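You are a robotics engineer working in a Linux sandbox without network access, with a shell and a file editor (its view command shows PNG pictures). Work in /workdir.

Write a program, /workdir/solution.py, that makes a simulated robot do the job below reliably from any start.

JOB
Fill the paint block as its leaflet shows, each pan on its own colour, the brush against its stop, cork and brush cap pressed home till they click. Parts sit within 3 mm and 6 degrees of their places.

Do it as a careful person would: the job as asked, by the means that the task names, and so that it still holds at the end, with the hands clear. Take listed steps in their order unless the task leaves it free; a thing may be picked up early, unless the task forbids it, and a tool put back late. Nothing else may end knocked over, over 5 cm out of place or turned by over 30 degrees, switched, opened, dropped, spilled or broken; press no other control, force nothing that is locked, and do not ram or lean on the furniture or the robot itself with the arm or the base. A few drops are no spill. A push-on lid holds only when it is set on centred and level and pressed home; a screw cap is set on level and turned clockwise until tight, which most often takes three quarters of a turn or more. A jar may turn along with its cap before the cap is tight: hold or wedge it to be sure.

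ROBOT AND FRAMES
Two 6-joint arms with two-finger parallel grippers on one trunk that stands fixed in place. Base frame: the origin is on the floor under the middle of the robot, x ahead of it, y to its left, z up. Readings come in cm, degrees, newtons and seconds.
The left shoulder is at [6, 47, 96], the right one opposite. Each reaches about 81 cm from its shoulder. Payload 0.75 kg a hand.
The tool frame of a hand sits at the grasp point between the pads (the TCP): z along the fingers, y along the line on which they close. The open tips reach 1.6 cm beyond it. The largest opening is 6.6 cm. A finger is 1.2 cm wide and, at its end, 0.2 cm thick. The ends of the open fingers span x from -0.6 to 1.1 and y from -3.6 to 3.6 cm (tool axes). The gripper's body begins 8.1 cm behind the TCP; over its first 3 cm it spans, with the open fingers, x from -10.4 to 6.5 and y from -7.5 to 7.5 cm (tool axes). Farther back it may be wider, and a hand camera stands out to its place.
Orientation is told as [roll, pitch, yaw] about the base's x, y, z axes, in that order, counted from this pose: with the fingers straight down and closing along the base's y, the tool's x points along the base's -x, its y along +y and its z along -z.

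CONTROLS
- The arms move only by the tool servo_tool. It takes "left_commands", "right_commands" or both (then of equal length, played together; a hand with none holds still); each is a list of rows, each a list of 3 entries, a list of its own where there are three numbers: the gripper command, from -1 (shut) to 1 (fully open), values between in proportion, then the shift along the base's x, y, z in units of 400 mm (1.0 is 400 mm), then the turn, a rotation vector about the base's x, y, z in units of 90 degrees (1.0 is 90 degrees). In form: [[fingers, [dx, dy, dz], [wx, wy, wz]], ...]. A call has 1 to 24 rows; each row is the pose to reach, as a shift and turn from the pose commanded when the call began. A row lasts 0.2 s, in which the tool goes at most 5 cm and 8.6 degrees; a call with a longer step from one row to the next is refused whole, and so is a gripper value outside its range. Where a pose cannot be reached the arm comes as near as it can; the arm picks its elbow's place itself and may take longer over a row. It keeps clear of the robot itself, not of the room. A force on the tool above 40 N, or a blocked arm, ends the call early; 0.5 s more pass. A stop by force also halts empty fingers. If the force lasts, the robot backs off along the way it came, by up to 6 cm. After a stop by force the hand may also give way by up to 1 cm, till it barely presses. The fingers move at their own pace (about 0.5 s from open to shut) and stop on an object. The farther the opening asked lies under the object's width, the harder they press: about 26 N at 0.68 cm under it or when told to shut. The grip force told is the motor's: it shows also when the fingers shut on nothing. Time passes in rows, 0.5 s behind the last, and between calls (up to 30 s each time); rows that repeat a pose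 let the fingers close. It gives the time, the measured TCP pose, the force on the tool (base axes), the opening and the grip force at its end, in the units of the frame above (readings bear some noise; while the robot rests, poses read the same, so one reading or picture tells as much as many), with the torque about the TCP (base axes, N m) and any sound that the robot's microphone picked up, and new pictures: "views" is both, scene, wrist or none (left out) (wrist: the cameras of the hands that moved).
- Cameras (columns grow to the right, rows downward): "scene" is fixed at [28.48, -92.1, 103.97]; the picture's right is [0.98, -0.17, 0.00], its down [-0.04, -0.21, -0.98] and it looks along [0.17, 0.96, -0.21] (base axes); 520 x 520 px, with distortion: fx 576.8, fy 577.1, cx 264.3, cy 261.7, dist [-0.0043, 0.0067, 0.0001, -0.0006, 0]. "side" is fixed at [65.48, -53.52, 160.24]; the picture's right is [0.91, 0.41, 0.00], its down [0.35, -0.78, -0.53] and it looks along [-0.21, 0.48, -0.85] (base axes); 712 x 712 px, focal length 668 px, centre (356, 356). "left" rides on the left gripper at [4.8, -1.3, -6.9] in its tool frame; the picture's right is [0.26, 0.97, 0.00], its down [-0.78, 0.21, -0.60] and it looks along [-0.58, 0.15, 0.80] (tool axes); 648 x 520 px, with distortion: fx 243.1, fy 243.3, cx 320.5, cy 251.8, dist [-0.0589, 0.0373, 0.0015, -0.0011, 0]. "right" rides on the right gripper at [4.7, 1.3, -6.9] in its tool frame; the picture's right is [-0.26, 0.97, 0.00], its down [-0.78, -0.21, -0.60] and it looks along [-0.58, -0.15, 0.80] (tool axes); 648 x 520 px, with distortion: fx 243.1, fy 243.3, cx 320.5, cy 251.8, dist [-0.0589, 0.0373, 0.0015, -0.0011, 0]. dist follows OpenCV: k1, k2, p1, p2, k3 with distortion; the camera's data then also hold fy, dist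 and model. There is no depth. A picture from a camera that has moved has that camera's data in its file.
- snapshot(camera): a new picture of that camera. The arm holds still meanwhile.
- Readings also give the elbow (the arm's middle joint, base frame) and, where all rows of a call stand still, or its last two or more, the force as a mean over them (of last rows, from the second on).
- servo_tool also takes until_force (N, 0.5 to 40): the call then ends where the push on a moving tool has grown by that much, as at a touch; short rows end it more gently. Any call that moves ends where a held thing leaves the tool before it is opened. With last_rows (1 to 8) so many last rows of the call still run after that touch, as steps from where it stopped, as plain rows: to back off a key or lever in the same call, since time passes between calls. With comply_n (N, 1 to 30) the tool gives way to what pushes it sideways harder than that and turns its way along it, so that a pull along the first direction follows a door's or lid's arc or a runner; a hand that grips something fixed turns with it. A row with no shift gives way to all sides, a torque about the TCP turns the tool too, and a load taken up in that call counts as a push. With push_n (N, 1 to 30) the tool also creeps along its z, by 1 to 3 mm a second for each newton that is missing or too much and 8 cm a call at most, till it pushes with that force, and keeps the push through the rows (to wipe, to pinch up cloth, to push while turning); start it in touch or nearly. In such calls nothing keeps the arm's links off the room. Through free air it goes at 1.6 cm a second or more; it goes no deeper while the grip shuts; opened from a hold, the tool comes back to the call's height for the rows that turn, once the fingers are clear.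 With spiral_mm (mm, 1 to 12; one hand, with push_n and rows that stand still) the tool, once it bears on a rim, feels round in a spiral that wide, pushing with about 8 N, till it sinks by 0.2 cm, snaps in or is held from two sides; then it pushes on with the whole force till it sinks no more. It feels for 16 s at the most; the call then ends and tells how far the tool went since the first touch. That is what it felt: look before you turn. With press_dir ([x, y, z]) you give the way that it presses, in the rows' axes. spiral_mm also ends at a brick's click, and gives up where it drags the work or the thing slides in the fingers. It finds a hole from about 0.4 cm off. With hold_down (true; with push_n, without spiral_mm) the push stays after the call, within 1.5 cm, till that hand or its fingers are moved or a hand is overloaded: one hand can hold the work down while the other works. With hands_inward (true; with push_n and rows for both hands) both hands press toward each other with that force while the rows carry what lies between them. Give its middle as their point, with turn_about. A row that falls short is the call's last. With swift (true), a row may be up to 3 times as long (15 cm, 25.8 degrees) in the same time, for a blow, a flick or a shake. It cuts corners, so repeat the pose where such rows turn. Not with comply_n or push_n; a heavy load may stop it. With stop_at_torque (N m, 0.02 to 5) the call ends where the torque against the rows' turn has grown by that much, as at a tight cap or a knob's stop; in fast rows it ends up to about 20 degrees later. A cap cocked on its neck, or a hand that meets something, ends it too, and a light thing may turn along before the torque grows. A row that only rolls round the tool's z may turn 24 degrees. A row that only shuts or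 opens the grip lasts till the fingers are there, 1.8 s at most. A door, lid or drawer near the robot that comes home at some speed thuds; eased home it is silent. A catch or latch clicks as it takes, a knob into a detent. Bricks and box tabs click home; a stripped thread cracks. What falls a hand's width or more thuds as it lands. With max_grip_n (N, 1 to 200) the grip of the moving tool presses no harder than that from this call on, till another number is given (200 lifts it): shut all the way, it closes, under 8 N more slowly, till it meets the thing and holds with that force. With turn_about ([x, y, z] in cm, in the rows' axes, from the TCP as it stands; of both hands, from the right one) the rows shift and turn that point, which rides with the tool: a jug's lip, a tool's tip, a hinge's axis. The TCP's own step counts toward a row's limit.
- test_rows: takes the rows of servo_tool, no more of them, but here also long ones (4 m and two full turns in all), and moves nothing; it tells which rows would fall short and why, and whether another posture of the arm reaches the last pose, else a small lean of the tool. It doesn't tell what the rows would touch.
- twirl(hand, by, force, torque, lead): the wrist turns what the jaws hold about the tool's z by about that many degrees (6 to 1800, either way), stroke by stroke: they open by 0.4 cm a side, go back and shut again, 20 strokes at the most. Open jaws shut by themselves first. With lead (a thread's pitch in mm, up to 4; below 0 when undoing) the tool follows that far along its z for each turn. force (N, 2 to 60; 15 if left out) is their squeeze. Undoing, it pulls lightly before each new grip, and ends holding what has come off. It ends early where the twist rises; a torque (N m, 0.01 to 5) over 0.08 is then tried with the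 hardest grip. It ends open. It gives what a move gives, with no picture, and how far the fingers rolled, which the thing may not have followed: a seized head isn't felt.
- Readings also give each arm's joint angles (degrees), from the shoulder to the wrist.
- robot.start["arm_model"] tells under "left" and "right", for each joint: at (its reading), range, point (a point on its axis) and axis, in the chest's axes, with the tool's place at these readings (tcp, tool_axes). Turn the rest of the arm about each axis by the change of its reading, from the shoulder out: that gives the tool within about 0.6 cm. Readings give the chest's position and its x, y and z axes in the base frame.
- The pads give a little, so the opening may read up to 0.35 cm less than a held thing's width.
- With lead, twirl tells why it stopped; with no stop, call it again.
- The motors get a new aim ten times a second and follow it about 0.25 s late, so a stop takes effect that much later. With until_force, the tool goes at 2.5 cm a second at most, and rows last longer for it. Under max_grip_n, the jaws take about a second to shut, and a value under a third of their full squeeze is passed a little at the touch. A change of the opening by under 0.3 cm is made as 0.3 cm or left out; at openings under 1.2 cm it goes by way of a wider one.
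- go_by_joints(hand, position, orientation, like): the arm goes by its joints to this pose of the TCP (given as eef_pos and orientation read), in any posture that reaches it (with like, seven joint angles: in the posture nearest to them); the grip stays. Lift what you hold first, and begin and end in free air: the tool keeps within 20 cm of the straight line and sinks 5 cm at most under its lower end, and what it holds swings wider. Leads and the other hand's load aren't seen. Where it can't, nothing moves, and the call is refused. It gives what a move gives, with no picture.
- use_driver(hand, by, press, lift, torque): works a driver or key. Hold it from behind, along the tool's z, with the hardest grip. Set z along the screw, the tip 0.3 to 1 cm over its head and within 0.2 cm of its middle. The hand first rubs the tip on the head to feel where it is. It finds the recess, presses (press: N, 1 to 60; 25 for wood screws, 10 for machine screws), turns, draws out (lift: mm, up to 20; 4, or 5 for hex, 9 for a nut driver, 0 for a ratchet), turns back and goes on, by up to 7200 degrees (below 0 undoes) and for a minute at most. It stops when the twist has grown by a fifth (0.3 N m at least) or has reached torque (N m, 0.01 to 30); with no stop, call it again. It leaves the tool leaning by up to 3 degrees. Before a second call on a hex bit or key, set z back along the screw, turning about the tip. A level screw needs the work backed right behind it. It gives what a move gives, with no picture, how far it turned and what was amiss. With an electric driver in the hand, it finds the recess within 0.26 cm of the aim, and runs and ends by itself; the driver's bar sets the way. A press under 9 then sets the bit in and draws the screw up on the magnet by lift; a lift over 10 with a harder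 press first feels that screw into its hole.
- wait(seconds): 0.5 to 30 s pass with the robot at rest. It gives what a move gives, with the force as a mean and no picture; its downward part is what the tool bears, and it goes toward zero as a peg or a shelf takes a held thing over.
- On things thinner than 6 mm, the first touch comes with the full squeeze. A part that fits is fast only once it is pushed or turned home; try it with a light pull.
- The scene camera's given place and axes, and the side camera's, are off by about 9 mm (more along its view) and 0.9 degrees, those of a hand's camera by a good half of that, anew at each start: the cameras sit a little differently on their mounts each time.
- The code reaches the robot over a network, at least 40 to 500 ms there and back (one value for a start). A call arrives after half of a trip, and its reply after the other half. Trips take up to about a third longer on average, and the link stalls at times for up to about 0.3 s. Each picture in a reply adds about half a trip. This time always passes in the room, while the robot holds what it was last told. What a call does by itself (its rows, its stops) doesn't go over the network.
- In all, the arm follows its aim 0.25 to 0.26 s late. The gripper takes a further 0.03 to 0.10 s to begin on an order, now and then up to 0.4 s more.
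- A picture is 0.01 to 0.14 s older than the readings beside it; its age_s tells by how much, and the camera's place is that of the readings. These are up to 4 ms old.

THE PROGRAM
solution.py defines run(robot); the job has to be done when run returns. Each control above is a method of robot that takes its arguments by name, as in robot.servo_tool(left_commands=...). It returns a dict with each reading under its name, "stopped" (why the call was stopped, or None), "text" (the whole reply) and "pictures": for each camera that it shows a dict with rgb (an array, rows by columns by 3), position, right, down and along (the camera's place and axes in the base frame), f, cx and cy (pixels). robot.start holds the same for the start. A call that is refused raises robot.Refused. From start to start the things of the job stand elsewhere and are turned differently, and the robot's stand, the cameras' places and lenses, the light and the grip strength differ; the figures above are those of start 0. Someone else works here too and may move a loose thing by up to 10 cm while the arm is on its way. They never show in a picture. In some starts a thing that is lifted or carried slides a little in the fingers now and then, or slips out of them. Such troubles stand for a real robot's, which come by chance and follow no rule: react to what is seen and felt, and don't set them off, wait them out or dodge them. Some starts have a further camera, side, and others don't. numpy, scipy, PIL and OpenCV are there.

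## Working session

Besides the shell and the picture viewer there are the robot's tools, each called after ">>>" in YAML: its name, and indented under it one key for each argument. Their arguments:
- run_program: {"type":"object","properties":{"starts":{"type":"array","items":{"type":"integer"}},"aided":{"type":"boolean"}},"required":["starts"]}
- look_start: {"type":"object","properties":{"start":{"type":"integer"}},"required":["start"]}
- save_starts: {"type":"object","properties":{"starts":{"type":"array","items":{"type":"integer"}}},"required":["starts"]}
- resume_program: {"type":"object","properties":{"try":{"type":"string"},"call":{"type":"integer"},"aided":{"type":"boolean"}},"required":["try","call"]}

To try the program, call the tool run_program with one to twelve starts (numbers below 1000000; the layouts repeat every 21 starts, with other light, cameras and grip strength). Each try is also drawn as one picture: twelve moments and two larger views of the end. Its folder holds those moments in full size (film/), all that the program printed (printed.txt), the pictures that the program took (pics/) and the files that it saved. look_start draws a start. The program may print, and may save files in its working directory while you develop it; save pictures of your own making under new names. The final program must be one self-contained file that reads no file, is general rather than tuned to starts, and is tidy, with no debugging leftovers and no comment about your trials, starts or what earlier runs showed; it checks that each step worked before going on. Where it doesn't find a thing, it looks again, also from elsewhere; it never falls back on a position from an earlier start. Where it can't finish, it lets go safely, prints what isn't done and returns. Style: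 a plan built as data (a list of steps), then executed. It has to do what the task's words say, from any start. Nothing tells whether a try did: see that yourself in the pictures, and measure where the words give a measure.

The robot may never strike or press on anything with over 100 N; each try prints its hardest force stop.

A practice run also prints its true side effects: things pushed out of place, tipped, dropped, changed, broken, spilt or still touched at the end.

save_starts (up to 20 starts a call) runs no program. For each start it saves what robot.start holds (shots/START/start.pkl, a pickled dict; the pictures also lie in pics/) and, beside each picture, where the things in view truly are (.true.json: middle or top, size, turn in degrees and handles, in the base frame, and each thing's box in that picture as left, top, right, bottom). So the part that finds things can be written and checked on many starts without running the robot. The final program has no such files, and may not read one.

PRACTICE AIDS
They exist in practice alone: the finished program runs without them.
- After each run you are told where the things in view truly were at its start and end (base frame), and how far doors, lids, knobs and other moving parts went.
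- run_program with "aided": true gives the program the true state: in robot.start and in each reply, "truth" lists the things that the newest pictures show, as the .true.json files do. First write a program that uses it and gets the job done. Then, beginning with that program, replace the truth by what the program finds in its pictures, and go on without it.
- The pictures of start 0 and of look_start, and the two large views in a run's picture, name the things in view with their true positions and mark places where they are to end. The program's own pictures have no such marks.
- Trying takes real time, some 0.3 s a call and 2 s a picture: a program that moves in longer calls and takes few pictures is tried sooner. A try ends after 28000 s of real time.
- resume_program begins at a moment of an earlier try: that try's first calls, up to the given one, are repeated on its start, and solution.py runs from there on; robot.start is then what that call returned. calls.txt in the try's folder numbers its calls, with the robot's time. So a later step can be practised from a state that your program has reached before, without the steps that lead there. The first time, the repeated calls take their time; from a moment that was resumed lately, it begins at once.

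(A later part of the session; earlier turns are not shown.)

```bash
cd /workdir && cat src/h_scene.py src/i_hands.py
```

```text
# ---------------------------------------------------------------- keeping track of the table

BLOCK_BODY = box_corners((*-BLOCK_HALF, -BLOCK_HEIGHT), (*BLOCK_HALF, 0))

# Where each hand looks over the table from (x, y, lean in degrees), and where it waits.
LOOKOUTS = {"left": [(39, 28, 10), (50, 28, 30), (49, 6, 30), (39, 6, 10)],
            "right": [(39, -36, 10), (50, -36, 30), (49, -10, 30), (39, -10, 10)]}
PARKING = {"left": (30, 36, 92), "right": (30, -36, 92)}


class Scene:
    """What is known of the table, and the arms' ways of looking at it and moving over it."""

    def __init__(self, robot):
        self.arms = self.left, self.right = [Arm(robot, side) for side in LOOKOUTS]
        self.survey = self.bench = None
        self.station = None                             # the place that the block has been drawn to
        self.mouth_known = False                        # whether the cap's pose has its ends the right way round
        self.loose = {}                                 # poses of the parts that lie about
        self.lost = {}                                  # last poses of the parts that are not where they were
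        self.seated = set()                             # names of the parts that are home

    @property
    def block(self):
        return self.survey.block

    def home(self, name):
        return self.block @ HOMES[name]

    def bodies(self, names=SIZES):
        poses = dict({name: self.home(name) for name in self.seated}, **self.loose)
        return [carry(pose, body_points(name)) for name, pose in poses.items() if name in names]

    def relief(self, *without):
        """The heights of all things over the table, leaving out the named ones."""
        if self.bench is None:
            return np.full(MAP.shape[:2], 2 * CLUTTER, np.float32)
        bodies, clutter = self.bodies(set(SIZES) - set(without)), self.bench.clutter
        if "block" not in without:
            bodies += [carry(self.block, body) for body in [BLOCK_BODY] + FITTINGS]
        if "brush" in without and "brush" in self.loose:
            clutter = clutter & (grown(relief_of(self.bodies(["brush"])), 4.0) == 0)
        return np.maximum(np.maximum(self.bench.leaflet, clutter * np.float32(CLUTTER)), relief_of(bodies))

    def on_block(self, point, margin=0.0):
        return (abs(carry(inv(self.block), point)[:2]) < BLOCK_HALF + margin).all()

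    # ------------------------------------------------------------ moving

    def park(self, arm):
        if not arm.parked:
            point = np.array(PARKING[arm.side], float)
            self.travel(arm, tool_at(point, arm.bearing(point), 0.15), alone=False)
            arm.parked = True

    def travel(self, arm, goal, alone=True, look=False):
        """Up, across and down to a pose, as low as the things on the way allow. The other arm leaves first."""
        if alone:
            self.park(self.right if arm is self.left else self.left)
        relief, start = grown(self.relief(), 0.8), arm.pose
        if norm(gap(start, goal)[:2]) > 5:
            relief = np.maximum(relief, CLUTTER)
        points = hand_points(arm.reading("grip_width") if arm.part else max(arm.width, arm.reading("grip_width")))
        if arm.part:
            points = np.vstack([points, carry(arm.held, body_points(arm.part))])
        for level in np.arange(min(start[2, 3], goal[2, 3]), TABLE + 26, 0.75):
            ends = [arm.within_reach(shifted(pose, UP * (level - pose[2, 3]))) if level > pose[2, 3] else pose
                    for pose in (start, goal)]
            first, last = arm.joints_for(ends[0], arm.joints), arm.joints_for(ends[1])
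            first = arm.joints if ends[0] is start else first
            if first is None or last is None:
                continue
            across = np.linspace(first, last, 2 + int(abs(last - first).max() / np.radians(1.2)))
            if headroom(relief, np.array([arm.pose_at(joints) for joints in across]), points).min() > 0.7:
                up = [] if ends[0] is start else arm.line(ends[0], 1.2) + [first]
                down = [] if ends[1] is goal else [last] + arm.line(goal, 1.2, last)
                steps = np.ceil((abs(last - first) / np.radians([3.5, 4, 6, 7, 7, 7])).max())
                ease = np.linspace(0, 1, int(steps) + 3)[1:, None]
                across = list(first + (last - first) * (ease + 3 * ease ** 2 - 2 * ease ** 3) / 2)
                return arm.follow(up + across + down, rest=2 if look else 1, look=look)
        raise Trouble(f"the {arm.side} arm has no free way there")

    def view_from(self, arm, point, distance, lean=15, swerve=0):
        """Goes to where the hand's camera sees a point from about this far and this side, and takes a picture."""
        ways = [(pitch, side) for pitch in range(0, 55, 5) for side in range(-45, 46, 15)]
        tools = np.array([tool_at(point, arm.bearing(point) + np.radians(side), np.radians(pitch))
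                          @ frame(origin=(-1, 0, -distance)) for pitch, side in ways])
        costs = abs(np.array(ways) - (lean, swerve)) @ (1, 0.5)
        best = cheapest(arm, tools, costs, grown(self.relief(), 1.0) + 1, OPEN)[1]
        if best is None:
            raise Trouble(f"the {arm.side} hand can't get a look there")
        self.travel(arm, tools[best], look=True)
        return hand_view(arm)

    def nearest_arm(self, point):
        return min(self.arms, key=lambda arm: norm(point - arm.chain.shoulder))

    # ------------------------------------------------------------ looking

    def overview(self, arm, shift=(0, 0, 0)):
        """Pictures of the arm's half of the table."""
        views = []
        arm.width = arm.width if arm.part else OPEN
        for x, y, lean in LOOKOUTS[arm.side]:
            tools = (tool_at(np.add((x, y, TABLE + 14.5), shift), 0, pitch) for pitch in np.radians(range(lean, 60, 2)))
            self.travel(arm, next(tool for tool in tools if arm.spare(tool) > 0), look=True)
            if arm.mount is arm.drawn_mount:
                mount, share = find_mount(arm, View(arm.reply["pictures"][arm.side]))
                arm.mount = mount if share > 0.7 else arm.mount
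            views.append(hand_view(arm))
        return views

    def look_over(self):
        """Finds the block, learns the arms' errors from it, finds the parts and maps the table."""
        if self.loose or self.lost or self.seated:
            return
        for arm in self.arms:
            arm.errors = np.zeros_like(arm.errors)
        views = self.overview(self.left) + self.overview(self.right)
        found = search_block(views)
        if found is None:
            views += self.overview(self.right, (-4, 8, 2)) + self.overview(self.left, (-4, -8, 2))
            found = search_block(views)
        if found is None:
            raise Trouble("the block is not in sight")
        self.survey = Survey(self.arms, place_of(found[0].pose @ found[1].pose))
        self.survey.update(*found)
        for view in views:
            if view is not found[0]:
                self.learn_from(view)
        self.map_table(views)
        for arm in (self.right, self.left):
            for distance, lean, swerve in ((15, 10, 0), (11, 30, 30), (10, 10, -30), (12, 30, -15)):
                views.append(self.view_from(arm, self.block[:3, 3], distance, lean, swerve))
                self.learn_from(views[-1])
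        self.map_table(views)
        self.loose = find_parts(views, PARTS, lambda name, point: not self.on_block(point))
        self.lost = {name: None for name in PARTS if name not in self.loose}
        self.map_table(views)

    def learn_from(self, view):
        settle(view)
        fit = fit_block(view, self.block, slack=2.0)
        if fit.share < 0.85:
            place = np.r_[spot_block(view)[:2], self.survey.place[2]]
            if norm(place - self.survey.place) < 8:
                fit = fit_block(view, block_at(place), slack=2.0)
        if fit.share > 0.85 and fit.sought > 160 and not self.survey.update(view, fit):
            raise Trouble("the block has moved")

    def map_table(self, views):
        for view in views:
            settle(view)
            read_colours(view)
        self.bench = Bench(views, [carry(self.block, BLOCK_BODY)] + self.bodies(set(PARTS) - {"brush"}))

    def hiding(self, view):
        """A mask of the parts that may hide some of the block."""
        arm, bodies = view.arm, self.bodies({"pot", "cork", *RODS} & self.seated)
        bodies += [carry(pose, body_points(name, 0.4)) for name, pose in self.loose.items() if self.on_block(pose[:3, 3])]
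        if arm.part:
            bodies.append(carry(view.tool @ arm.held, body_points(arm.part, 0.3)))
        return view.cover([carry(inv(view.pose), body) for body in bodies])

    def track_block(self, view, slack=1.0):
        """Follows the block in a picture. Gives its pose as seen from there, or None if it doesn't show."""
        fit = fit_block(view, self.block, self.seated, self.hiding(view), slack)
        if fit.sought < 45 * slack ** 2 or fit.loose_share < 0.7 or tilt(view.pose @ fit.pose) > 0.12:
            return None
        if not (self.survey.update(view, fit, 0.3 * slack ** 2) or self.survey.update(view, fit, 3.0)):
            return None
        expected, spread = inv(view.pose) @ self.block, np.diag([0.25] * 3 + [0.012] * 3) ** 2
        return view.pose @ nudged(expected, spread @ inv(spread + 4 * fit.covariance) @ gap(expected, fit.pose))

    def find_block(self, arm):
        """Looks for the block around where it was, then all over the table."""
        def pictures():
            for distance, swerve in ((15, 0), (19, 30), (19, -30)):
                yield [self.view_from(arm, self.block[:3, 3], distance, 20, swerve)]
            for each in self.arms:
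                yield self.overview(each)

        for views in pictures():
            if self.track_block(views[0], slack=2.0) is not None:
                return
            found = search_block(views, self.seated)
            if found:
                self.survey.place = place_of(found[0].pose @ found[1].pose)
                self.survey.loosen(3.0)
                if self.survey.update(*found):
                    return
        raise Trouble("the block is not in sight")

    def look(self, arm):
        """Takes in the picture of the arm's last reply: where the block is, and whether any part has gone."""
        view = hand_view(arm)
        view.block = self.track_block(view)
        read_colours(view)
        for name, pose in list(self.loose.items()):
            if shows(view, name, pose) and not self.on_block(pose[:3, 3], 3.0):
                image = view.cover([carry(inv(view.pose) @ pose, body_points(name, 0.3))], 0) > view.hidden
                if view.bare[image].mean() > 0.9:
                    self.lose(name)
        return view

    def lose(self, name):
        self.lost[name] = self.loose.pop(name)

    def unseat(self, name):
        self.seated.remove(name)
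        self.loose[name] = self.home(name)

    def vacant(self, name, point):
        """Whether a lost part may lie on the table at this point, where nothing else is known to be."""
        last, others = self.lost[name], [pose[:2, 3] for pose in self.loose.values()]
        foreign = last is not None and norm(point[:2] - last[:2, 3]) > 13 and self.bench.clutter[cells(point)]
        return not (foreign or self.on_block(point) or any(norm(point[:2] - other) < 2 for other in others))

    def find_on_block(self, views, name):
        """The pose of a lost part that has come to lie on the block, or None."""
        def free(pose):
            return self.on_block(pose[:3, 3], 1.0) and all(norm(gap(pose, self.home(other))[:3]) > 1.2 for other in self.seated)

        last = [] if self.lost[name] is None else [self.lost[name]]
        heights = TABLE + np.array([2.25] if name in RODS else [1.1, 2.2])
        fits = [fit_seated(view, name, pose) for view in views
                for pose in last + [pose for height in heights for pose in spot_part(view, name, height)] if free(pose)]
        best = max((fit for fit in fits if free(fit.world) and fit.shown > 0.8), key=lambda fit: fit.merit, default=None)
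        return best.world if best and best.merit > 0.45 and best.share > 0.7 else None

    def recognise(self, views):
        """Looks for the lost parts in these pictures."""
        for view in views:
            read_colours(view)
        found = find_parts(views, list(self.lost), self.vacant)
        for name in list(self.lost):
            pose = found[name] if name in found else self.find_on_block(views, name)
            if pose is not None:
                self.loose[name] = pose
                self.mouth_known &= name != "cap"
                del self.lost[name]

    def find_lost(self):
        """Looks for lost parts around where they were, then all over the table."""
        def pictures():
            for pose in [pose for pose in self.lost.values() if pose is not None]:
                arm = self.nearest_arm(pose[:3, 3])
                arm.width = OPEN
                yield [self.view_from(arm, pose[:3, 3] + along(arm.bearing(pose[:3, 3])) * ahead, 15, lean)
                       for ahead, lean in ((2, 25), (-4, 5))]
            for shift in ((0, 0, 0), (-5, 7, -3)):
                for arm in sorted(self.arms, key=lambda arm: arm.parked):
                    yield self.overview(arm, shift)

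        for views in pictures() if self.lost else ():
            self.recognise(views)
            if not self.lost:
                return
        if self.lost:
            raise Trouble(f"not in sight: {', '.join(self.lost)}")
# ---------------------------------------------------------------- picking up and putting down

GRIP_HEIGHTS = dict({name: 0.95 for name in PAINT}, dish=1.0, pot=1.1, cork=1.35)   # of the tips over a part's foot
# Where along a rod it is held, the hand's bearing, and its best lean in degrees.
ROD_GRIPS = {"brush": (-0.6, np.pi, 15), CAPPED: (-0.6, np.pi, 15), "cap": (1.45, 0.0, 0)}
STEEPEST = 33                                           # the tool's greatest lean at a well, degrees
TIPPING_ROOM = 2.3                                      # the reach that it takes to tip a part into its well


def diameter(name):
    return 2 * SIZES[name][0]


def spans(arm, name):
    """Whether the shut fingers stand as far apart as they do on this part."""
    return abs(arm.reading("grip_width") + 0.13 - diameter(name)) < 0.35


def open_for(name):
    return min(diameter(name) + 1.6, OPEN)


def holds_for(name, steepest):
    """Ways to hold a part, the best first: a cost and the tool's pose in the part's frame."""
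    if name in RODS:
        x, bearing, best = ROD_GRIPS[name]
        return [(abs(lean - best), tool_at((x, 0, -0.38), bearing, np.radians(lean)))
                for lean in sorted(range(-15, steepest, 5), key=lambda lean: abs(lean - best))]
    return [(lean, tool_at(GRIP_HEIGHTS[name] * UP, 0, np.radians(lean))) for lean in range(9, steepest + 1, 3)]


def middle(name, pose):
    return carry(pose, UP * (0 if name in RODS else SIZES[name][1] / 2))


def squared(name, pose, yaw):
    """The level pose with this yaw and the same middle."""
    return flat(*(middle(name, pose) - middle(name, np.eye(4))), yaw)


def way_to(arm, name, pose, hold, relief, reserve=0.0):
    """Of the poses that come to the same for a part, the one that suits the arm best with this hold, and its cost."""
    if name in RODS:
        angles = np.arange(-15, 16, 5)
        poses = [squared(name, pose, heading(pose[:3, 0])) @ frame(turn(AHEAD * a)) for a in np.radians(angles)]
    else:
        angles = np.arange(-90, 91, 10)
        poses = [squared(name, pose, arm.bearing(pose[:3, 3]) + a) for a in np.radians(angles)]
    costs = abs(angles) * (2.0 if name in RODS else 0.15)
    cost, best = cheapest(arm, np.array(poses) @ hold, costs, relief, open_for(name), reserve)
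    return cost, None if best is None else poses[best]


class Hands(Scene):
    """Takes parts up, carries them and sets them down."""

    def takers(self, name):
        return [self.right] if name in RODS else self.arms

    def berth(self, name):
        """A part's home, the relief that the hand has to clear there, and the reach that it needs to spare."""
        if name in RODS:
            return self.home(name), self.relief("block", *RODS), 0.0
        return self.home(name), self.relief(name, *["pot"] * (name == "cork")), TIPPING_ROOM

    def grasps(self, arm, name, berth, steepest):
        """The best grasp that also serves at the berth: cost, arm, the part's pose and the hold on it."""
        relief, best = self.relief(name), (np.inf, arm, None, None)
        for cost, hold in holds_for(name, steepest):
            if cost < best[0]:
                there = way_to(arm, name, berth[0], hold, *berth[1:])[0]
                here, pose = way_to(arm, name, self.loose[name], hold, relief, 0.2) if there < np.inf else (there, None)
                best = min(best, (cost + there + here, arm, pose, hold), key=lambda grasp: grasp[0])
        return best

    def fetch(self, name):
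        """Takes a part in a hold that can also put it home; one that lies badly for that is first set aside."""
        if any(arm.part for arm in self.arms):
            raise Trouble("a hand is not free")
        for _ in range(10):
            self.find_lost()
            if name == "cap" and not self.mouth_known:
                self.find_mouth()
                continue
            berth = self.berth(name)
            cost, arm, pose, hold = min((self.grasps(arm, name, berth, STEEPEST) for arm in self.takers(name)),
                                        key=lambda grasp: grasp[0] + 3 * grasp[1].parked)
            if cost == np.inf:
                self.set_aside(name, self.block)
            elif self.pick(arm, name, pose, hold):
                return arm
        raise Trouble(f"the {name} can't be taken in a way that serves")

    def find_mouth(self):
        """Looks at an end of the cap from the front; the mouth is the dark one."""
        arm, pose = self.right, self.loose["cap"]
        ways = [(end, side, lean) for end in (0, 180) for side in (-30, -15, 0, 15, 30) for lean in (25, 35)]
        tools = np.array([tool_at(pose[:3, 3], heading(pose[:3, 0]) + np.radians(end + side), np.radians(lean))
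                          @ frame(origin=(1.0, 0, -4.5)) for end, side, lean in ways])
        best = cheapest(arm, tools, abs(np.array(ways) - (0, 0, 35)) @ (0, 1, 1), self.relief() + 1, OPEN)[1]
        if best is None:
            return self.set_aside("cap", self.block)
        arm.width = OPEN
        self.travel(arm, tools[best], look=True)
        view = self.look(arm)
        self.sight(view, "cap")
        now = self.loose.get("cap")
        if now is not None and norm(gap(pose, now)[:3]) < 1.5 and abs(now[:3, 0] @ pose[:3, 0]) > 0.95:
            if (view.pose[:3, 3] - now[:3, 3]) @ now[:3, 0] > 0:
                now = now @ flat(0, 0, 0, np.pi)
            self.loose["cap"] = now if shows_mouth(view, now) else now @ flat(0, 0, 0, np.pi)
            self.mouth_known = True

    def free_spots(self, arm, name, near, block, keep_out=np.False_):
        """Poses on the cloth, with costs, for a part on its way to a block that will stand at `block`."""
        radius = SIZES[name][1] / 2 + 0.3 if name in RODS else SIZES[name][0]
        room = room_in(self.bench.cloth & (self.relief(name) == 0) & ~keep_out) - radius
        home = (block @ HOMES[name])[:3, 3]
        onward = np.min([np.maximum(each.lean_for(MAP) - 12, 0) + 3 * max(each.lean_for(home) - 18, 0)
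                         for each in self.takers(name)], axis=0)
        costs = (onward + 0.5 * arm.lean_for(MAP) + 12 * np.maximum(2.6 - room, 0)
                 + 0.3 * norm(MAP - near, axis=-1) + np.where(room < 1.3, np.inf, 0))
        for _ in range(6):
            if costs.min() < np.inf:
                point = MAP[np.unravel_index(costs.argmin(), costs.shape)] + UP * (0.65 if name in RODS else 0)
                yield costs.min(), flat(*point, arm.bearing(point) + (np.pi if name in BRUSHES else 0))
                costs[norm(MAP - point, axis=-1) < 4] = np.inf

    def set_aside(self, name, block, keep_out=np.False_):
        """Moves a part to a free spot that is easy to reach."""
        options, point = [], self.loose[name][:3, 3]
        for arm in self.arms:
            for cost, spot in self.free_spots(arm, name, point, block, keep_out) if arm.lean_for(point) < 58 else ():
                grasp = self.grasps(arm, name, (spot, self.relief(name), 0.5), 54)
                if grasp[0] < np.inf:
                    options.append((cost + grasp[0], *grasp[1:], spot))
                    break
        if not options:
            raise Trouble(f"the {name} is out of reach")
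        _, arm, pose, hold, spot = min(options, key=lambda option: option[0])
        if self.pick(arm, name, pose, hold):
            self.put_down(arm, [spot])

    def sight(self, view, name):
        """Fits a loose part anew in a close picture; one that is not there counts as lost."""
        if name in self.loose:
            pose = self.loose[name]
            fit = fit_seated(view, name, pose) if self.on_block(pose[:3, 3]) else fit_lying(view, name, pose, 1.2)
            self.loose[name] = fit.world
            if fit.merit < 0.3:
                self.loose[name] = pose
                self.lose(name)
        if self.lost:
            self.recognise([view])

    def pick(self, arm, name, pose, hold):
        """Takes a part that lies at about this pose. Tells False if a last look shows that it lies elsewhere."""
        height = 1.8 if name in RODS else SIZES[name][1]
        arm.width = open_for(name)
        self.travel(arm, shifted(pose @ hold, UP * (height + 1.5)), look=True)
        before = self.loose[name]
        self.sight(self.look(arm), name)
        if self.lost:
            return False
        now = self.loose[name]
        shift = middle(name, now) - middle(name, before)
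        yaw = wrap(heading(now[:3, 0]) - heading(before[:3, 0])) if name in RODS else 0.0
        if norm(shift) > 1.2 or abs(yaw) > 0.2:
            return False
        pose = nudged(pose, np.r_[shift, 0, 0, yaw])
        arm.descend(pose @ hold, height - 0.6)
        self.clasp(arm, name, pose)
        return True

    def clasp(self, arm, name, pose):
        """Shuts the fingers on a part that lies between them."""
        arm.grip(0)
        if not spans(arm, name):
            raise Trouble(f"the {name} is not between the fingers")
        arm.part, arm.held = name, inv(arm.pose) @ pose
        arm.held[1, 3] = 0
        del self.loose[name]

    def release(self, arm, play):
        """Opens the fingers by so much."""
        name, arm.part = arm.part, None
        self.loose[name] = arm.pose @ arm.held
        arm.grip(diameter(name) + play)

    def feel(self, view):
        """Fits the held part anew, since it may have slid in the fingers, and tells whether that worked."""
        arm = view.arm
        if not spans(arm, arm.part):
            raise Trouble(f"the {arm.part} has slipped")
        turns = [0.01 if arm.part in RODS else 1.5, 8, 1.5]
        for sweep in (0.4, 1.0):
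            fit = fit_part(view, arm.part, view.tool @ arm.held, [sweep, 0.06, sweep / 2], turns, [sweep, 0, sweep],
                           view.tool[:3, :3] if arm.part not in RODS else None)
            if fit.share > 0.6:
                arm.held = inv(view.tool) @ fit.world
                return True
        return False

    def let_go(self, arm):
        """Opens the fingers, lifts them and takes a picture of the part."""
        name = arm.part
        if name in RODS:
            press({arm: np.zeros(3)})
        self.release(arm, 0.9 if name in BRUSHES else 1.3)
        arm.lift(3.5 if name in RODS else SIZES[name][1] + 1, look=True)

    def put_down(self, arm, spots):
        """Sets the held part down on the first of these spots that the hand can get to."""
        name, relief = arm.part, self.relief()
        poses = (way_to(arm, name, spot, inv(arm.held), relief, -0.8)[1] for spot in spots)
        pose = next((pose for pose in poses if pose is not None), None)
        if pose is None:
            raise Trouble(f"there is no room to put the {name} down")
        self.travel(arm, shifted(pose, UP * 1.2) @ inv(arm.held), look=True)
        self.feel(self.look(arm))
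        arm.move(shifted(pose, -UP * 0.1) @ inv(arm.held), 0.3, free=False)
        self.let_go(arm)
        self.sight(self.look(arm), name)

    def recover(self):
        """After a trouble: frees and lifts the hands, and sets down what one of them still holds."""
        for arm in sorted(self.arms, key=lambda arm: arm.part is not None):
            if arm.parked:
                continue
            if arm.part and not spans(arm, arm.part):
                self.lost[arm.part], arm.part = arm.pose @ arm.held, None
            if not arm.part and arm.width == 0 and arm.reading("grip_width") > 0.5:
                arm.grip(arm.reading("grip_width") + 1.3)
            arm.lift(2.5)
            if arm.part:
                self.put_down(arm, (spot for _, spot in self.free_spots(arm, arm.part, arm.pose[:3, 3], self.block)))
```

```bash
cd /workdir && cat src/j_block.py src/k_job.py src/l_run.py
```

```text
# ---------------------------------------------------------------- drawing the block within easy reach

STEADY = np.array([-8.4, BED, 0.0])                     # where the left hand holds the block down
WALLS = [(np.array(WELLS[a][:2]), np.array(WELLS[b][:2]), {a, b}) for a in PAINT for b in PAINT
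         if 0 < norm(np.subtract(WELLS[a], WELLS[b])) < 6.5]


def beyond_block(places, points):
    """How far points lie outside the block when it stands at these places."""
    offsets = (points[:, 0] + 1j * points[:, 1] - (places[..., :1] + 1j * places[..., 1:2])) * np.exp(-1j * places[..., 2:])
    return np.hypot(np.maximum(abs(offsets.real) - BLOCK_HALF[0], 0), np.maximum(abs(offsets.imag) - BLOCK_HALF[1], 0))


def extent(step):
    """How far a step of the block's place moves its edge."""
    return norm(step[..., :2], axis=-1) + 12 * abs(step[..., 2])


def routes_from(place, front):
    """Routes of two straight legs to places where the brush's bed faces the robot: start, corner and end."""
    yaw = np.clip(wrap(place[2] + np.pi / 2), -0.17, 0.17) - np.pi / 2
    yaw = place[2] + wrap(yaw - place[2])
    ends = np.array([(*place[:2], yaw)] + [(x, y, yaw) for x in front + np.arange(9.5, 22, 1.5) for y in range(-16, 9, 2)])
    shares = np.array([(a, b, c) for a in (0, 0.5, 1) for b in (0, 0.5, 1) for c in (0, 0.5, 1)])
    corners = place + shares * (ends[:, None] - place)
    return np.stack(np.broadcast_arrays(place, corners, ends[:, None]), 2)


def course(routes):
    return np.concatenate([np.linspace(routes[..., k, :], routes[..., k + 1, :], 8, axis=-2) for k in (0, 1)], -2)


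class Dragging(Hands):
    """The far wells are at the edge of the arms' reach, so the block is drawn nearer before it is filled."""

    def efforts(self, ends):
        """For each place of the block: the work with each round part if it is left or set aside, and the rest."""
        def lean(arm, point):
            return arm.lean_for(np.array([carry(block_at(end), point) for end in ends]))

        left, aside = {}, {}
        for name in set(GRIP_HEIGHTS) & set(self.loose):
            leans = np.array([lean(arm, HOMES[name][:3, 3]) for arm in self.arms])
            strain = 0.04 * np.maximum(leans - 10, 0) + 0.5 * np.maximum(leans - 20, 0)
            far = np.array([[arm.lean_for(self.loose[name][:3, 3]) > STEEPEST - 3] for arm in self.arms])
            left[name], aside[name] = (strain + far).min(0), strain.min(0) + 1
        rest = sum(0.5 * np.maximum(lean(arm, point) - most, 0) for arm, point, most in (
            (self.right, HOMES["brush"][:3, 3], 12), (self.right, (3, BED, 0), 0), (self.left, STEADY, 28)))
        return left, aside, rest

    def best_route(self):
        """The route that makes the least work in all, and the parts that stand in its way."""
        place = self.survey.place
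        routes = routes_from(place, self.bench.front)
        places = course(routes)
        fixed = (self.relief("block", *(set(SIZES) - {"brush"})) > 0).astype(np.uint8)
        border = MAP[fixed > cv2.erode(fixed, disc(CELL))][::4]
        border = border[norm(border[:, :2] - (place[:2] + (self.bench.front + 12, 0)) / 2, axis=1) < 30]
        room = np.array([beyond_block(each, border).min(-1) for each in places])
        left, aside, rest = self.efforts(routes[:, 0, 2])
        legs = extent(np.diff(routes, axis=2))
        costs = (rest[:, None] + (0.02 * legs + 0.5 * (legs > 1.0)).sum(-1)
                 + 10 * np.maximum(np.minimum(room[..., 0], 1.5) - 0.2 - room.min(-1), 0)
                 + 2 * np.maximum(self.bench.front + 9 - places[..., 0].min(-1), 0))
        blocked = {}
        for name in set(self.loose) - {"brush"}:
            radius = 2.2 if name == "cap" else SIZES[name][0]
            clear = beyond_block(places, self.loose[name][None, :2, 3])[..., 0] - radius
            blocked[name] = clear.min(-1) < np.minimum(clear[..., 0] - 0.2, 0.9)
            costs += np.where(blocked[name], *(each.get(name, np.full(len(rest), usual))[:, None]
                                               for each, usual in ((aside, 2), (left, 0))))
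        best = np.unravel_index(costs.argmin(), costs.shape)
        return routes[best], [name for name in blocked if blocked[name][best]]

    def draw_block_near(self):
        if self.station is not None and (extent(self.survey.place - self.station) < 4 or len(self.seated) > 6):
            return
        self.find_lost()
        for _ in range(30):
            route, in_way = self.best_route()
            legs = extent(np.diff(route, axis=0))
            if legs.sum() < 1.5:
                self.station = self.survey.place
                return
            if in_way:
                swept_over = relief_of([carry(block_at(place), BLOCK_BODY) for place in course(route)])
                name = max(in_way, key=lambda name: abs(self.loose[name][1, 3]) - self.loose[name][0, 3])
                self.set_aside(name, block_at(route[2]), grown(swept_over, 0.5) > 0)
            else:
                self.drag(route[1] if legs[0] > 1.0 else route[2])
            self.find_lost()
        raise Trouble("the block doesn't come near")

    def best_stroke(self, goal):
        """The pinch of a wall between two wells that takes the block farthest: arm, hold, opening and end place."""
        places = np.linspace(self.survey.place, goal, 9)
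        blocks, relief, strokes = np.array([block_at(place) for place in places]), self.relief("block"), []
        for a, b, names in WALLS:
            for lean in range(-10, 41, 10) if not names & self.seated else ():
                hold = tool_at(np.r_[(a + b) / 2, -0.3], heading(b - a) - np.pi / 2, np.radians(lean))
                tools = blocks @ hold
                crowded = crowding(shifted(tools, UP * 0.3), relief, norm(b - a))
                for arm in self.arms:
                    good = (arm.spare(tools) > 0.6) & (crowded < 10)
                    last = np.argmin(np.r_[good, False]) - 1
                    if last > 0:
                        cost = 0.05 * abs(lean) + 0.1 * norm(a + b) + 0.5 * arm.parked - 0.3 * norm(b - a) - 2 * last
                        strokes.append((cost, arm, hold, norm(b - a) - 0.1, tools[:last + 1], places[last]))
        for _, arm, hold, opening, tools, end in sorted(strokes, key=lambda stroke: stroke[0]):
            joints = [arm.joints_for(tool) for tool in tools]
            if all(each is not None for each in joints) and abs(np.diff(joints, axis=0)).max() < 0.5:
                return arm, hold, opening, end
        raise Trouble("the block can't be pinched")

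    def drag(self, goal):
        """One stroke toward a place."""
        arm, hold, arm.width, end = self.best_stroke(goal)
        before = self.survey.place
        self.travel(arm, shifted(self.block @ hold, UP * 4), look=True)
        if self.look(arm).block is None:
            self.find_block(arm)
            return
        if self.lost or extent(self.survey.place - before) > 2:
            return
        arm.descend(self.block @ hold, 0.8)
        wall = arm.width + 0.1 - 2.9
        if abs(arm.grip(0) - wall) > 0.4:
            raise Trouble("the block's wall is not between the fingers")
        hold = inv(self.block) @ arm.pose
        count = int(extent(end - self.survey.place) / 0.7) + 2
        try:
            arm.follow(arm.through([block_at(place) @ hold for place in np.linspace(self.survey.place, end, count)]),
                       rest=2, free=False)
        finally:
            self.survey.place = place_of(arm.pose @ inv(hold))
            self.survey.loosen(2.0)
        press({arm: np.zeros(3)})
        arm.grip(wall + 2)
        arm.lift(5, look=True)
        if self.track_block(hand_view(arm), slack=2.0) is None:
            self.find_block(arm)
# ---------------------------------------------------------------- the steps of the job

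def way_in(name):
    """A round part's way home in three moves, each a list of (ahead, up, tipped in degrees) from its home.

    It comes tipped, so that its low edge dips into the well and is led to the middle by the well's far wall.
    """
    if name == "cork":
        return [(-0.1, 1.36, 5)], [(-0.1 + 0.02 * k, 1.36 - 0.2 * k, 5) for k in range(1, 6)], [(0, -0.04, 0)]
    low = 0.1 * SIZES[name][0]
    slide = zip(np.interp(range(9), [0, 3, 8], [-0.3, -0.28, 0.12]), np.interp(range(9), [0, 3, 8], [0.9 + low, 0.65, 0.25]))
    return [(-0.3, 1.0 + low, 6)], [(x, z, 6) for x, z in slide], [(-0.1 if name == "pot" else 0, 0.05, 0)]


def offset(ahead, up, tipped=0, aside=0):
    return frame(turn(LEFT * np.radians(tipped)), (ahead, aside, up))


def lies_home(miss):
    ends = carry(miss, [BRUSH_TIP, -BRUSH_TIP]) - [BRUSH_TIP, -BRUSH_TIP]
    return -0.6 < miss[0, 3] < 0.2 and norm(miss[1:3, 3]) < 0.3 and abs(ends[:, 1:]).max() < 0.5


class Job(Dragging):
    """The steps. One whose result already holds does nothing."""

    corked = False

    def bring(self, arm, over):
        """Carries the held part to a pose near its home and looks at both. Gives its home as seen from there."""
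        name = arm.part
        for _ in range(3):
            home, relief, reserve = self.berth(name)
            pose = way_to(arm, name, home, inv(arm.held), relief - 0.2, reserve - 1.25)[1]
            if pose is None:
                raise Trouble(f"the {name} can't be put home as it is held")
            seat = inv(self.block) @ pose
            self.travel(arm, pose @ over @ inv(arm.held), look=True)
            view = self.look(arm)
            if not self.feel(view):
                raise Trouble(f"the {name} sits badly in the fingers")
            if view.block is None:
                self.find_block(arm)
            elif norm(gap(arm.pose @ arm.held, view.block @ seat @ over)[:3]) < 1.2:
                return view.block @ seat
        raise Trouble(f"the {name} doesn't come over its place")

    def guide(self, arm, home, moves, free=False):
        """Leads the held part through poses near its home, one call for each list of them."""
        for move in moves:
            tools = [home @ offset(*point) @ inv(arm.held) for point in move]
            arm.follow(arm.line(tools[0], 0.3) if len(tools) == 1 else arm.through(tools), free=free)

    def insert(self, name):
        """Fetches a round part and lets go of it in its place."""
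        arm = self.fetch(name)
        moves = way_in(name)
        home = self.bring(arm, offset(0, moves[0][0][1] + 0.9, moves[0][0][2]))
        self.guide(arm, home, moves[:1], free=True)
        self.guide(arm, home, moves[1:])
        self.let_go(arm)
        return arm

    def inspect(self, arm, name):
        """How a part sits: its pose relative to its home, from the picture just taken or else from a new one."""
        self.loose[name] = self.home(name)
        view = self.look(arm)
        if view.block is None:
            self.find_block(arm)
            self.loose[name] = self.home(name)
            self.view_from(arm, middle(name, self.home(name)), 7)
            view = self.look(arm)
        home = (self.block if view.block is None else view.block) @ HOMES[name]
        fit = fit_seated(view, name, home)
        if fit.merit < 0.3:
            self.lose(name)
            raise Trouble(f"the {name} is not in its place")
        self.loose[name] = fit.world
        return inv(home) @ fit.world

    def settle_in(self, name):
        self.seated.add(name)
        del self.loose[name]

    def touch(self, arm, point, alone=True, lean=10):
        """Brings the shut fingertips down to a point."""
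        ways = [(pitch, side) for pitch in range(lean, 42, 4) for side in range(-60, 61, 20)]
        tools = np.array([tool_at(point, arm.bearing(point) + np.radians(side), np.radians(pitch)) for pitch, side in ways])
        best = cheapest(arm, shifted(tools, UP * 0.8), abs(np.array(ways)) @ (1, 0.3), self.relief(), 0, 0.5)[1]
        if best is None:
            raise Trouble(f"the {arm.side} fingertips can't get there")
        arm.width = 0
        self.travel(arm, shifted(tools[best], UP * 1.5), alone)
        arm.descend(tools[best], 0.7)

    def seat(self, name):
        """A pan, the dish or the pot goes into its well; if it sticks aslant, its high side is pushed down."""
        if name in self.seated:
            return
        radius, height = SIZES[name]
        arm = self.insert(name)
        for pushes_left in (2, 1, 0):
            miss = self.inspect(arm, name)
            if is_home(miss):
                return self.settle_in(name)
            if not pushes_left or tilt(miss) < 0.04:
                raise Trouble(f"the {name} doesn't sit in its well")
            pose = self.loose[name]
            high = -unit(pose[:3, 2] * (1, 1, 0))
            self.touch(arm, carry(pose, UP * height) + high * (radius / 2 if name in PAINT else radius - 0.15))
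            arm.move(shifted(arm.pose, -0.6 * UP - 0.4 * high), 0.2, free=False)
            arm.lift(1.5)
            arm.width = open_for(name)
            arm.lift(1.5, look=True)

    def cork(self):
        """The cork is set on the pot and pressed till it clicks."""
        if "cork" in self.seated:
            return
        if self.corked:
            arm = self.nearest_arm(self.home("cork")[:3, 3])
        else:
            for each in self.arms:
                each.clicked = False
            arm = self.insert("cork")
            self.inspect(arm, "cork")
        for _ in range(2):
            pose = self.loose.get("cork", self.home("cork"))
            self.touch(arm, carry(pose, UP * (SIZES["cork"][1] - 0.1)) - pose[:3, 2] * (1, 1, 0) * 5)
            for force in (6, 11, 16, 22, 28):
                press({arm: -UP * force})
                self.corked |= arm.clicked
                if self.corked:
                    break
            press({arm: np.zeros(3)})
            arm.lift(1.5)
            arm.width = open_for("cork")
            arm.lift(2.0, look=True)
            if is_home(self.inspect(arm, "cork")) and self.corked:
                return self.settle_in("cork")
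        raise Trouble("the cork doesn't click home")

    def lay(self, name):
        """The brush is laid between its pegs and slid against its stop."""
        if name not in self.loose and name not in self.lost:
            return
        arm = self.fetch(name)
        home = self.bring(arm, offset(0.6, 1.8))
        arm.reach(home @ offset(0.6, 0.85) @ inv(arm.held), 0.3, 0.2, 3)
        self.guide(arm, home, [[(0.6, 0.15)], [(-0.35, 0.15)], [(-0.35, -0.05)]])
        self.let_go(arm)
        if not lies_home(self.inspect(arm, name)):
            raise Trouble(f"the {name} doesn't lie against its stop")
        self.settle_in(name)

    def face_bristles(self, arm, home):
        """Brings the cap's mouth in front of the brush's tip, by sight. Gives the tip's place from the cap's home."""
        brush = home @ inv(HOMES["cap"]) @ HOMES["brush"]
        tip, height = carry(inv(home) @ brush, BRUSH_TIP), 1.2
        for _ in range(6):
            arm.move(home @ offset(tip[0] + 2.7, height, 0, tip[1]) @ inv(arm.held), 0.4, look=True)
            view, height = hand_view(arm), 0.12
            fit = fit_part(view, "brush", brush, [0.3, 0.4, 0.05], [0.01, 0.3, 2], [0.6, 0.7, 0], outline=bristle_outline)
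            if not self.feel(view) or fit.share < 0.6:
                break
            tip = carry(inv(home) @ fit.world, BRUSH_TIP)
            miss = carry(inv(home) @ arm.pose @ arm.held, CAP_MOUTH) - tip
            if abs(miss[1]) < 0.17 and -0.1 < miss[2] < 0.28:
                return tip
        raise Trouble("the cap doesn't come in front of the bristles")

    def thread(self, arm, home, tip):
        """Takes the bristles into the cap, lifts it over the pegs, lets it roll in between them and holds it anew."""
        x, y = tip[0] + 1.55, tip[1]
        self.guide(arm, home, [[(x, 0.05, 0, y)], [(x - 0.05, 0.7, 0, y / 2)], [(1.8, 0.7)]], free=True)
        self.guide(arm, home, [[(1.7, 0.1)]])
        self.release(arm, 1.0)
        pose = home @ offset((inv(home) @ self.loose["cap"])[0, 3], 0)
        self.clasp(arm, "cap", pose)
        arm.follow([arm.joints], look=True, free=False)
        self.feel(hand_view(arm))
        miss = inv(home) @ arm.pose @ arm.held
        if miss[0, 3] > 2.3 or carry(miss, CAP_MOUTH)[2] > 0.45:
            raise Trouble("the cap doesn't go between its pegs")

    def push_on(self, arm, home):
        """Presses the cap on till it clicks, while the left hand holds the block."""
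        self.touch(self.left, carry(self.block, STEADY), alone=False, lean=30)
        inward, across = -self.block[:3, 0], self.block[:3, 1]
        anchors = {self.left: self.left.joints, arm: arm.line(shifted(arm.pose, 0.8 * inward), 1.0)[-1]}
        for force in range(0, 22, 3):
            press({arm: force * (inward + 0.2 * across) - 4 * UP, self.left: -15 * UP - force * inward}, anchors)
            miss = (inv(home) @ arm.pose @ arm.held)[:3, 3]
            if arm.clicked or miss[0] < -0.8 or norm(miss[1:]) > 0.9:
                break
        press({arm: -2 * UP, self.left: -10 * UP})
        if not arm.clicked:
            raise Trouble("the cap doesn't click home")

    def cap_brush(self):
        if "brush" not in self.seated:
            return
        arm = self.fetch("cap")
        home = self.bring(arm, offset(0, 3))
        arm.clicked = self.mouth_known = False
        self.unseat("brush")
        tip = self.face_bristles(arm, home)
        try:
            self.thread(arm, home, tip)
            self.push_on(arm, home)
        except Trouble:
            self.guide(arm, home, [[(2.0, 0.1)], [(2.0, 0.7)], [(4.4, 0.7)]])
            raise
        self.let_go(arm)
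        del self.loose["cap"], self.loose["brush"]
        self.loose[CAPPED] = self.home(CAPPED)
        press({self.left: np.zeros(3)})
        self.left.lift(4)
        self.look_at(arm, CAPPED)
        if lies_home(self.inspect(arm, CAPPED)):
            self.settle_in(CAPPED)

    def look_at(self, arm, name):
        """Takes a close picture of a part's home."""
        arm.width = open_for(name)
        if name in RODS:
            hold = holds_for(name, STEEPEST)[0][1]
            self.travel(arm, shifted(self.home(name) @ hold, UP * 5), look=True)
        else:
            self.view_from(arm, middle(name, self.home(name)), 5)

    def check(self):
        """A last look at all the parts; one that is not home after all is left to be done again."""
        self.right.width = OPEN
        self.view_from(self.right, self.block[:3, 3], 10)
        view = self.look(self.right)
        for name in sorted(self.seated - {"pot", CAPPED}):
            home = (self.block if view.block is None else view.block) @ HOMES[name]
            fit = fit_seated(view, name, home)
            if fit.merit < 0.3 or not is_home(inv(home) @ fit.world):
                arm = self.nearest_arm(home[:3, 3])
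                self.look_at(arm, name)
                self.unseat(name)
                if not is_home(self.inspect(arm, name)):
                    raise Trouble(f"the {name} has come out of its place")
                self.settle_in(name)

    def withdraw(self):
        for arm in self.arms:
            self.park(arm)
# ---------------------------------------------------------------- the plan

PLAN = [("look over the table", Job.look_over),
        ("draw the block near", Job.draw_block_near),
        *[(f"seat the {name} pan", Job.seat, name) for name in PAINT],
        ("seat the dish", Job.seat, "dish"),
        ("seat the pot", Job.seat, "pot"),
        ("cork the pot", Job.cork),
        ("lay the brush against its stop", Job.lay, "brush"),
        ("cap the brush", Job.cap_brush),
        ("see that the capped brush lies against its stop", Job.lay, CAPPED),
        ("check the filled block", Job.check)]
ATTEMPTS = 4


def attempt(robot, title, action, *arguments):
    """Runs an action and tells whether it went through."""
    try:
        action(*arguments)
        return True
    except (Trouble, robot.Refused) as trouble:
        print(f"{title}: {trouble}")
        return False


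def run(robot):
    """Works through the plan; after a trouble it makes safe and takes the plan from the top again."""
    job, troubles, step = Job(robot), [0] * len(PLAN), 0
    while step < len(PLAN):
        title, action, *arguments = PLAN[step]
        if attempt(robot, title, action, job, *arguments):
            step += 1
            continue
        attempt(robot, "make safe", job.recover)
        troubles[step] += 1
        if troubles[step] == ATTEMPTS:
            break
        step = 0
    attempt(robot, "withdraw", job.withdraw)
    print("not done: " + "; ".join(entry[0] for entry in PLAN[step:]) if PLAN[step:] else "the paint block is filled")
```

```bash
cd /workdir && cat dev_log.py build.py ed.py kv.py t11.py
```

```text
# development wrapper: logs and saves data
import pickle,time,sys
np.set_printoptions(precision=2,suppress=True,linewidth=200)
def dg(x): return np.r_[x[:3],np.degrees(x[3:])]
LOGF=open('dev.txt','w');KEEP=[];NC=[0]
def log(*a): print(f'[{NC[0]}]',*a,file=LOGF,flush=True)
def _wrap(owner,name,after):
    f=getattr(owner,name) if not isinstance(owner,dict) else owner[name]
    def g(*a,**k):
        r=f(*a,**k);after(r,*a,**k);return r
    if isinstance(owner,dict):owner[name]=g
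    else:setattr(owner,name,g)
G=globals()
def _note(r,arm,reply,aim):
    if getattr(_note,'last',None) is not reply:NC[0]+=1
    _note.last=reply
    ls=[l for l in reply['text'].split('\n') if not l.startswith(('t:','left_','right_','chest','right joints','left joints','truth')) and l.strip()]
    ls=[l for l in ls if not l.startswith('stops so far')]
    if ls or reply['stopped']:log('   note',ls,reply['stopped'])
_wrap(Arm,'note',_note)
def _keep(tag,view,**kw):
    KEEP.append(dict(tag=tag,n=NC[0],pic=dict(rgb=view.rgb.astype(np.uint8),f=view.focal[0],fy=view.focal[1],cx=view.centre[0],cy=view.centre[1],dist=view.dist,right=view.pose[:3,0],down=view.pose[:3,1],along=view.pose[:3,2],position=view.pose[:3,3]),hidden=np.packbits(view.hidden),cloth=getattr(view,'cloth',None),tool=view.tool,**kw))
_wrap(G,'fit_seated',lambda r,v,n,p:(log('   seated?',n,f'{r.share:.2f} {r.merit:.2f}',dg(gap(p,r.world))),_keep('seated',v,name=n,pose=p,fit=r.world)))
_wrap(G,'fit_block',lambda r,v,b,*a,**k:log('   block',v.arm.side,f'{r.share:.2f}/{r.loose_share:.2f}',r.sought,dg(gap(b,v.pose@r.pose))) if a else None)
def _mouth(r,view,pose):
    face=colour_at(view,carry(pose,0.25*ring(8)[:,[2,0,1]]-2.1*AHEAD));side=colour_at(view,carry(pose,strip(-1.5,1.5)))
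    log('   mouth',r,face,side,pose[:3,3],np.degrees(heading(pose[:3,0])));_keep('mouth',view,pose=pose,result=r)
_wrap(G,'shows_mouth',_mouth)
_fp=fit_part
def fit_part(view,name,pose,*a,**k):
    r=_fp(view,name,pose,*a,**k);c=sys._getframe(1).f_code.co_name
    if c in('feel','brush_miss'):
        d=gap(pose,r.world);log('  ',c,name,f'{r.share:.2f}',dg(np.r_[pose[:3,:3].T@d[:3],pose[:3,:3].T@d[3:]]))
        if r.share<.7 or name in RODS:_keep(c,view,name=name,pose=pose,fit=r.world)
    return r
_fl=fit_lying
def fit_lying(view,name,pose,sweep):
    r=_fl(view,name,pose,sweep)
    if sys._getframe(1).f_code.co_name=='sight':
        log('   sight',name,f'{r.share:.2f} {r.merit:.2f}',r.world[:3,3],dg(gap(pose,r.world)))
        if r.merit<.45:_keep('sight',view,name=name,pose=pose,fit=r.world)
    return r
_pk=Hands.pick
def _pick(s,arm,name,pose,hold):
    log('pick',name,arm.side,'at',pose[:3,3],'lean',round(np.degrees(tilt(hold@frame(FINGERS_DOWN)))),'swerve',round(np.degrees(wrap(heading(pose[:3,0])-arm.bearing(pose[:3,3])))))
    r=_pk(s,arm,name,pose,hold);log('   picked',r,arm.reading('grip_width'),dg(gap(inv(hold),arm.held)) if r else '');return r
Hands.pick=_pick
_wrap(Hands,'put_down',lambda r,s,arm,spot:log('   put down'))
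_wrap(Scene,'lose',lambda r,s,n:log('   LOST',n))
_wrap(Scene,'recognise',lambda r,s,v:(log('   recognise; still lost',list(s.lost)),[_keep('search',x,lost=list(s.lost)) for x in v]))
_wrap(Scene,'find_block',lambda r,s,a:log('   FOUND BLOCK',s.survey.place))
_wrap(Dragging,'best_route',lambda r,s:log('route',(r[0]*[1,1,57.3]).round(1).tolist(),r[1]))
_wrap(Dragging,'best_stroke',lambda r,s,g:log('stroke',r[0].side,r[1][:3,3],'lean',round(np.degrees(tilt(r[1]@frame(FINGERS_DOWN)))),r[2].round(1),r[3]*[1,1,57.3]))
_gd=Job.guide
def _guide(s,arm,seat,moves,*a):
    out=[]
    for m in moves:
        _gd(s,arm,seat,[m],*a);out.append(f"{(inv(seat)@arm.pose@arm.held)[:3,3]} F{np.round(arm.reading('contact_force')).astype(int)}")
    log('   guide swerve',round(np.degrees(wrap(heading(seat[:3,0])-arm.bearing(seat[:3,3])))),' | '.join(out))
Job.guide=_guide
_wrap(G,'press',lambda r,f:log('   press',[(a.side,v.round(0),carry(a.pose,TIP),a.reading('contact_force')) for a,v in f.items()]))
MOVES=[]
_fo=Arm.follow
def _follow(arm,path,*a,**k):
    rec=dict(n=NC[0],side=arm.side,by=[sys._getframe(i).f_code.co_name for i in(1,2,3)],q0=arm.joints,aim0=arm.aim,sag=arm.sag,path=np.array(path),part=arm.part)
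    _fo(arm,path,*a,**k);rec.update(q=arm.joints,aim=arm.aim,F=arm.reading('contact_force'),t=arm.reply['t']);MOVES.append(rec)
Arm.follow=_follow
_at=attempt
def attempt(robot,title,action,*a):
    log('==',title,'t',round(time.process_time()))
    def act(*a):
        if a:attempt.job=a[0]
        try:action(*a)
        except Exception as e:
            import traceback;log('TROUBLE',e,[f.name for f in traceback.extract_tb(e.__traceback__)]);raise
    r=_at(robot,title,act,*a)
    if title.startswith('look over') and r:
        j=a[0];log('block',j.survey.place*[1,1,57.3],'front',j.bench.front,{n:p[:2,3].round(1).tolist() for n,p in j.loose.items()},list(j.lost))
        pickle.dump((j.survey.place,j.loose,j.bench.__dict__,[x.errors for x in j.arms],robot.start),open('state.pkl','wb'))
    return r
_run=run
def run(robot):
    try:_run(robot)
    finally:
        j=attempt.job;log('end block',j.survey.place*[1,1,57.3] if j.survey else None);pickle.dump(KEEP,open('keep.pkl','wb'));pickle.dump(MOVES,open('moves.pkl','wb'))
import sys,glob
parts=[open(f).read().rstrip('\n') for f in sorted(glob.glob('/workdir/src/*.py'))]
if len(sys.argv)>1:
    parts+= [open(f).read() for f in sys.argv[1:]]
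open('/workdir/solution.py','w').write('\n\n\n'.join(parts).rstrip('\n')+'\n')
def sub(p,*pairs):
    p='/workdir/src/'+p;s=open(p).read()
    for a,b in zip(pairs[::2],pairs[1::2]):
        assert s.count(a)==1,(p,s.count(a),a)
        s=s.replace(a,b)
    open(p,'w').write(s)
def between(p,a,b,new):
    p='/workdir/src/'+p;s=open(p).read();i=s.index(a);j=s.index(b,i) if b else len(s)
    open(p,'w').write(s[:i]+new+s[j:])
from lib import *
def kview(k):
    v=View(k['pic']);v.hidden=np.unpackbits(k['hidden']).reshape(v.hidden.shape);v.cloth=k['cloth'];v.tool=k['tool']
    if v.cloth is not None:v.bare=(colour_gap(v.smooth,"cloth",v.cloth)<0.75).astype(np.uint8)
    return v
def keeps(run,i):return pickle.load(open(f'runs/{run}_start{i}/keep.pkl','rb'))
def crop(v,P,r,size=300,items=()):
    c=v.pixels(P[:3,3]);im=overlay(v,items,size/(2*r),(c[0]-r,c[1]-r,c[0]+r,c[1]+r));return im
from sv import *
import sys
start=pickle.load(open('runs/015_start7/log.pkl','rb'))[0]
class Sim(Job):
    def pick(s,arm,name,pose,hold):
        arm.part,arm.held=name,inv(hold);s.out.append(f"{name[:3]}{arm.side[0].upper()}{round(np.degrees(tilt(hold@frame(FINGERS_DOWN))))}");del s.loose[name]
        for a in s.arms:a.parked=a is not arm
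        return True
    def put_down(s,arm,spot):
        spot=spot[0]
        assert way_to(arm,arm.part,spot,inv(arm.held),s.relief(),-.3)[1] is not None
        s.loose[arm.part]=spot;arm.part=None;s.out[-1]+=f">({spot[0,3]:.0f},{spot[1,3]:.0f})"
    def drag(s,goal):
        arm,hold,o,end=s.best_stroke(goal);s.survey.place=end;s.out.append(f"DRAG{arm.side[0].upper()}{round(np.degrees(tilt(hold@frame(FINGERS_DOWN))))}({end[0]:.0f},{end[1]:.0f},{np.degrees(end[2]):.0f})")
for i in map(int,sys.argv[1:]):
    T=truth_of(i)
    if i+21<40:T={**truth_of(i+21),**T}
    j=Sim(Fake(start));j.out=[];b=T['paint block'];j.survey=Survey(j.arms,[*b['centre'][:2],np.radians(b['yaw'])])
    for n,f in NAMES.items():
        if f in T:t=T[f];j.loose[n]=flat(*t['centre'][:2],74+LYING.get(n,0),np.radians(t.get('yaw',0)-(90 if n=='brush' else 0)))
    if 'brush' in j.loose and j.loose['brush'][1,0]>0:j.loose['brush']=j.loose['brush']@flat(0,0,0,np.pi)
    B=Bench.__new__(Bench);j.bench=B;B.front=35.5;l=T.get('paint set leaflet');x0=l['centre'][0]-9.65 if l else carry(j.block,BLOCK_BODY)[:,0].max()+2.5;y0=l['centre'][1] if l else b['centre'][1]
    X,Y=MAP[...,0],MAP[...,1];B.leaflet=(np.maximum(X-x0,0)*2.3*(abs(Y-y0)<21)).astype(np.float32);r=T['brush rest']
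    rest=relief_of([carry(flat(*r['centre'],np.radians(r['yaw'])),box_corners([-4,-2.6,0],[4,2.6,1]))])>0
    B.cloth=(X>35.5)&(Y>-54)&(Y<max(p[1,3] for p in j.loose.values())+4)&(B.leaflet==0)&~rest;B.clutter=~B.cloth&(X>37);t0=time.time();p0=j.survey.place*[1,1,57.3]
    try:
        j.draw_block_near();j.out.append('|')
        for n in SIZES:
            if n in j.loose:a=j.fetch(n);a.part=None;j.seated.add(n)
    except Trouble as e:j.out.append(f'TROUBLE {e}')
    print(i,p0.round(),' '.join(j.out),f'{time.time()-t0:.0f}s',flush=True)
```

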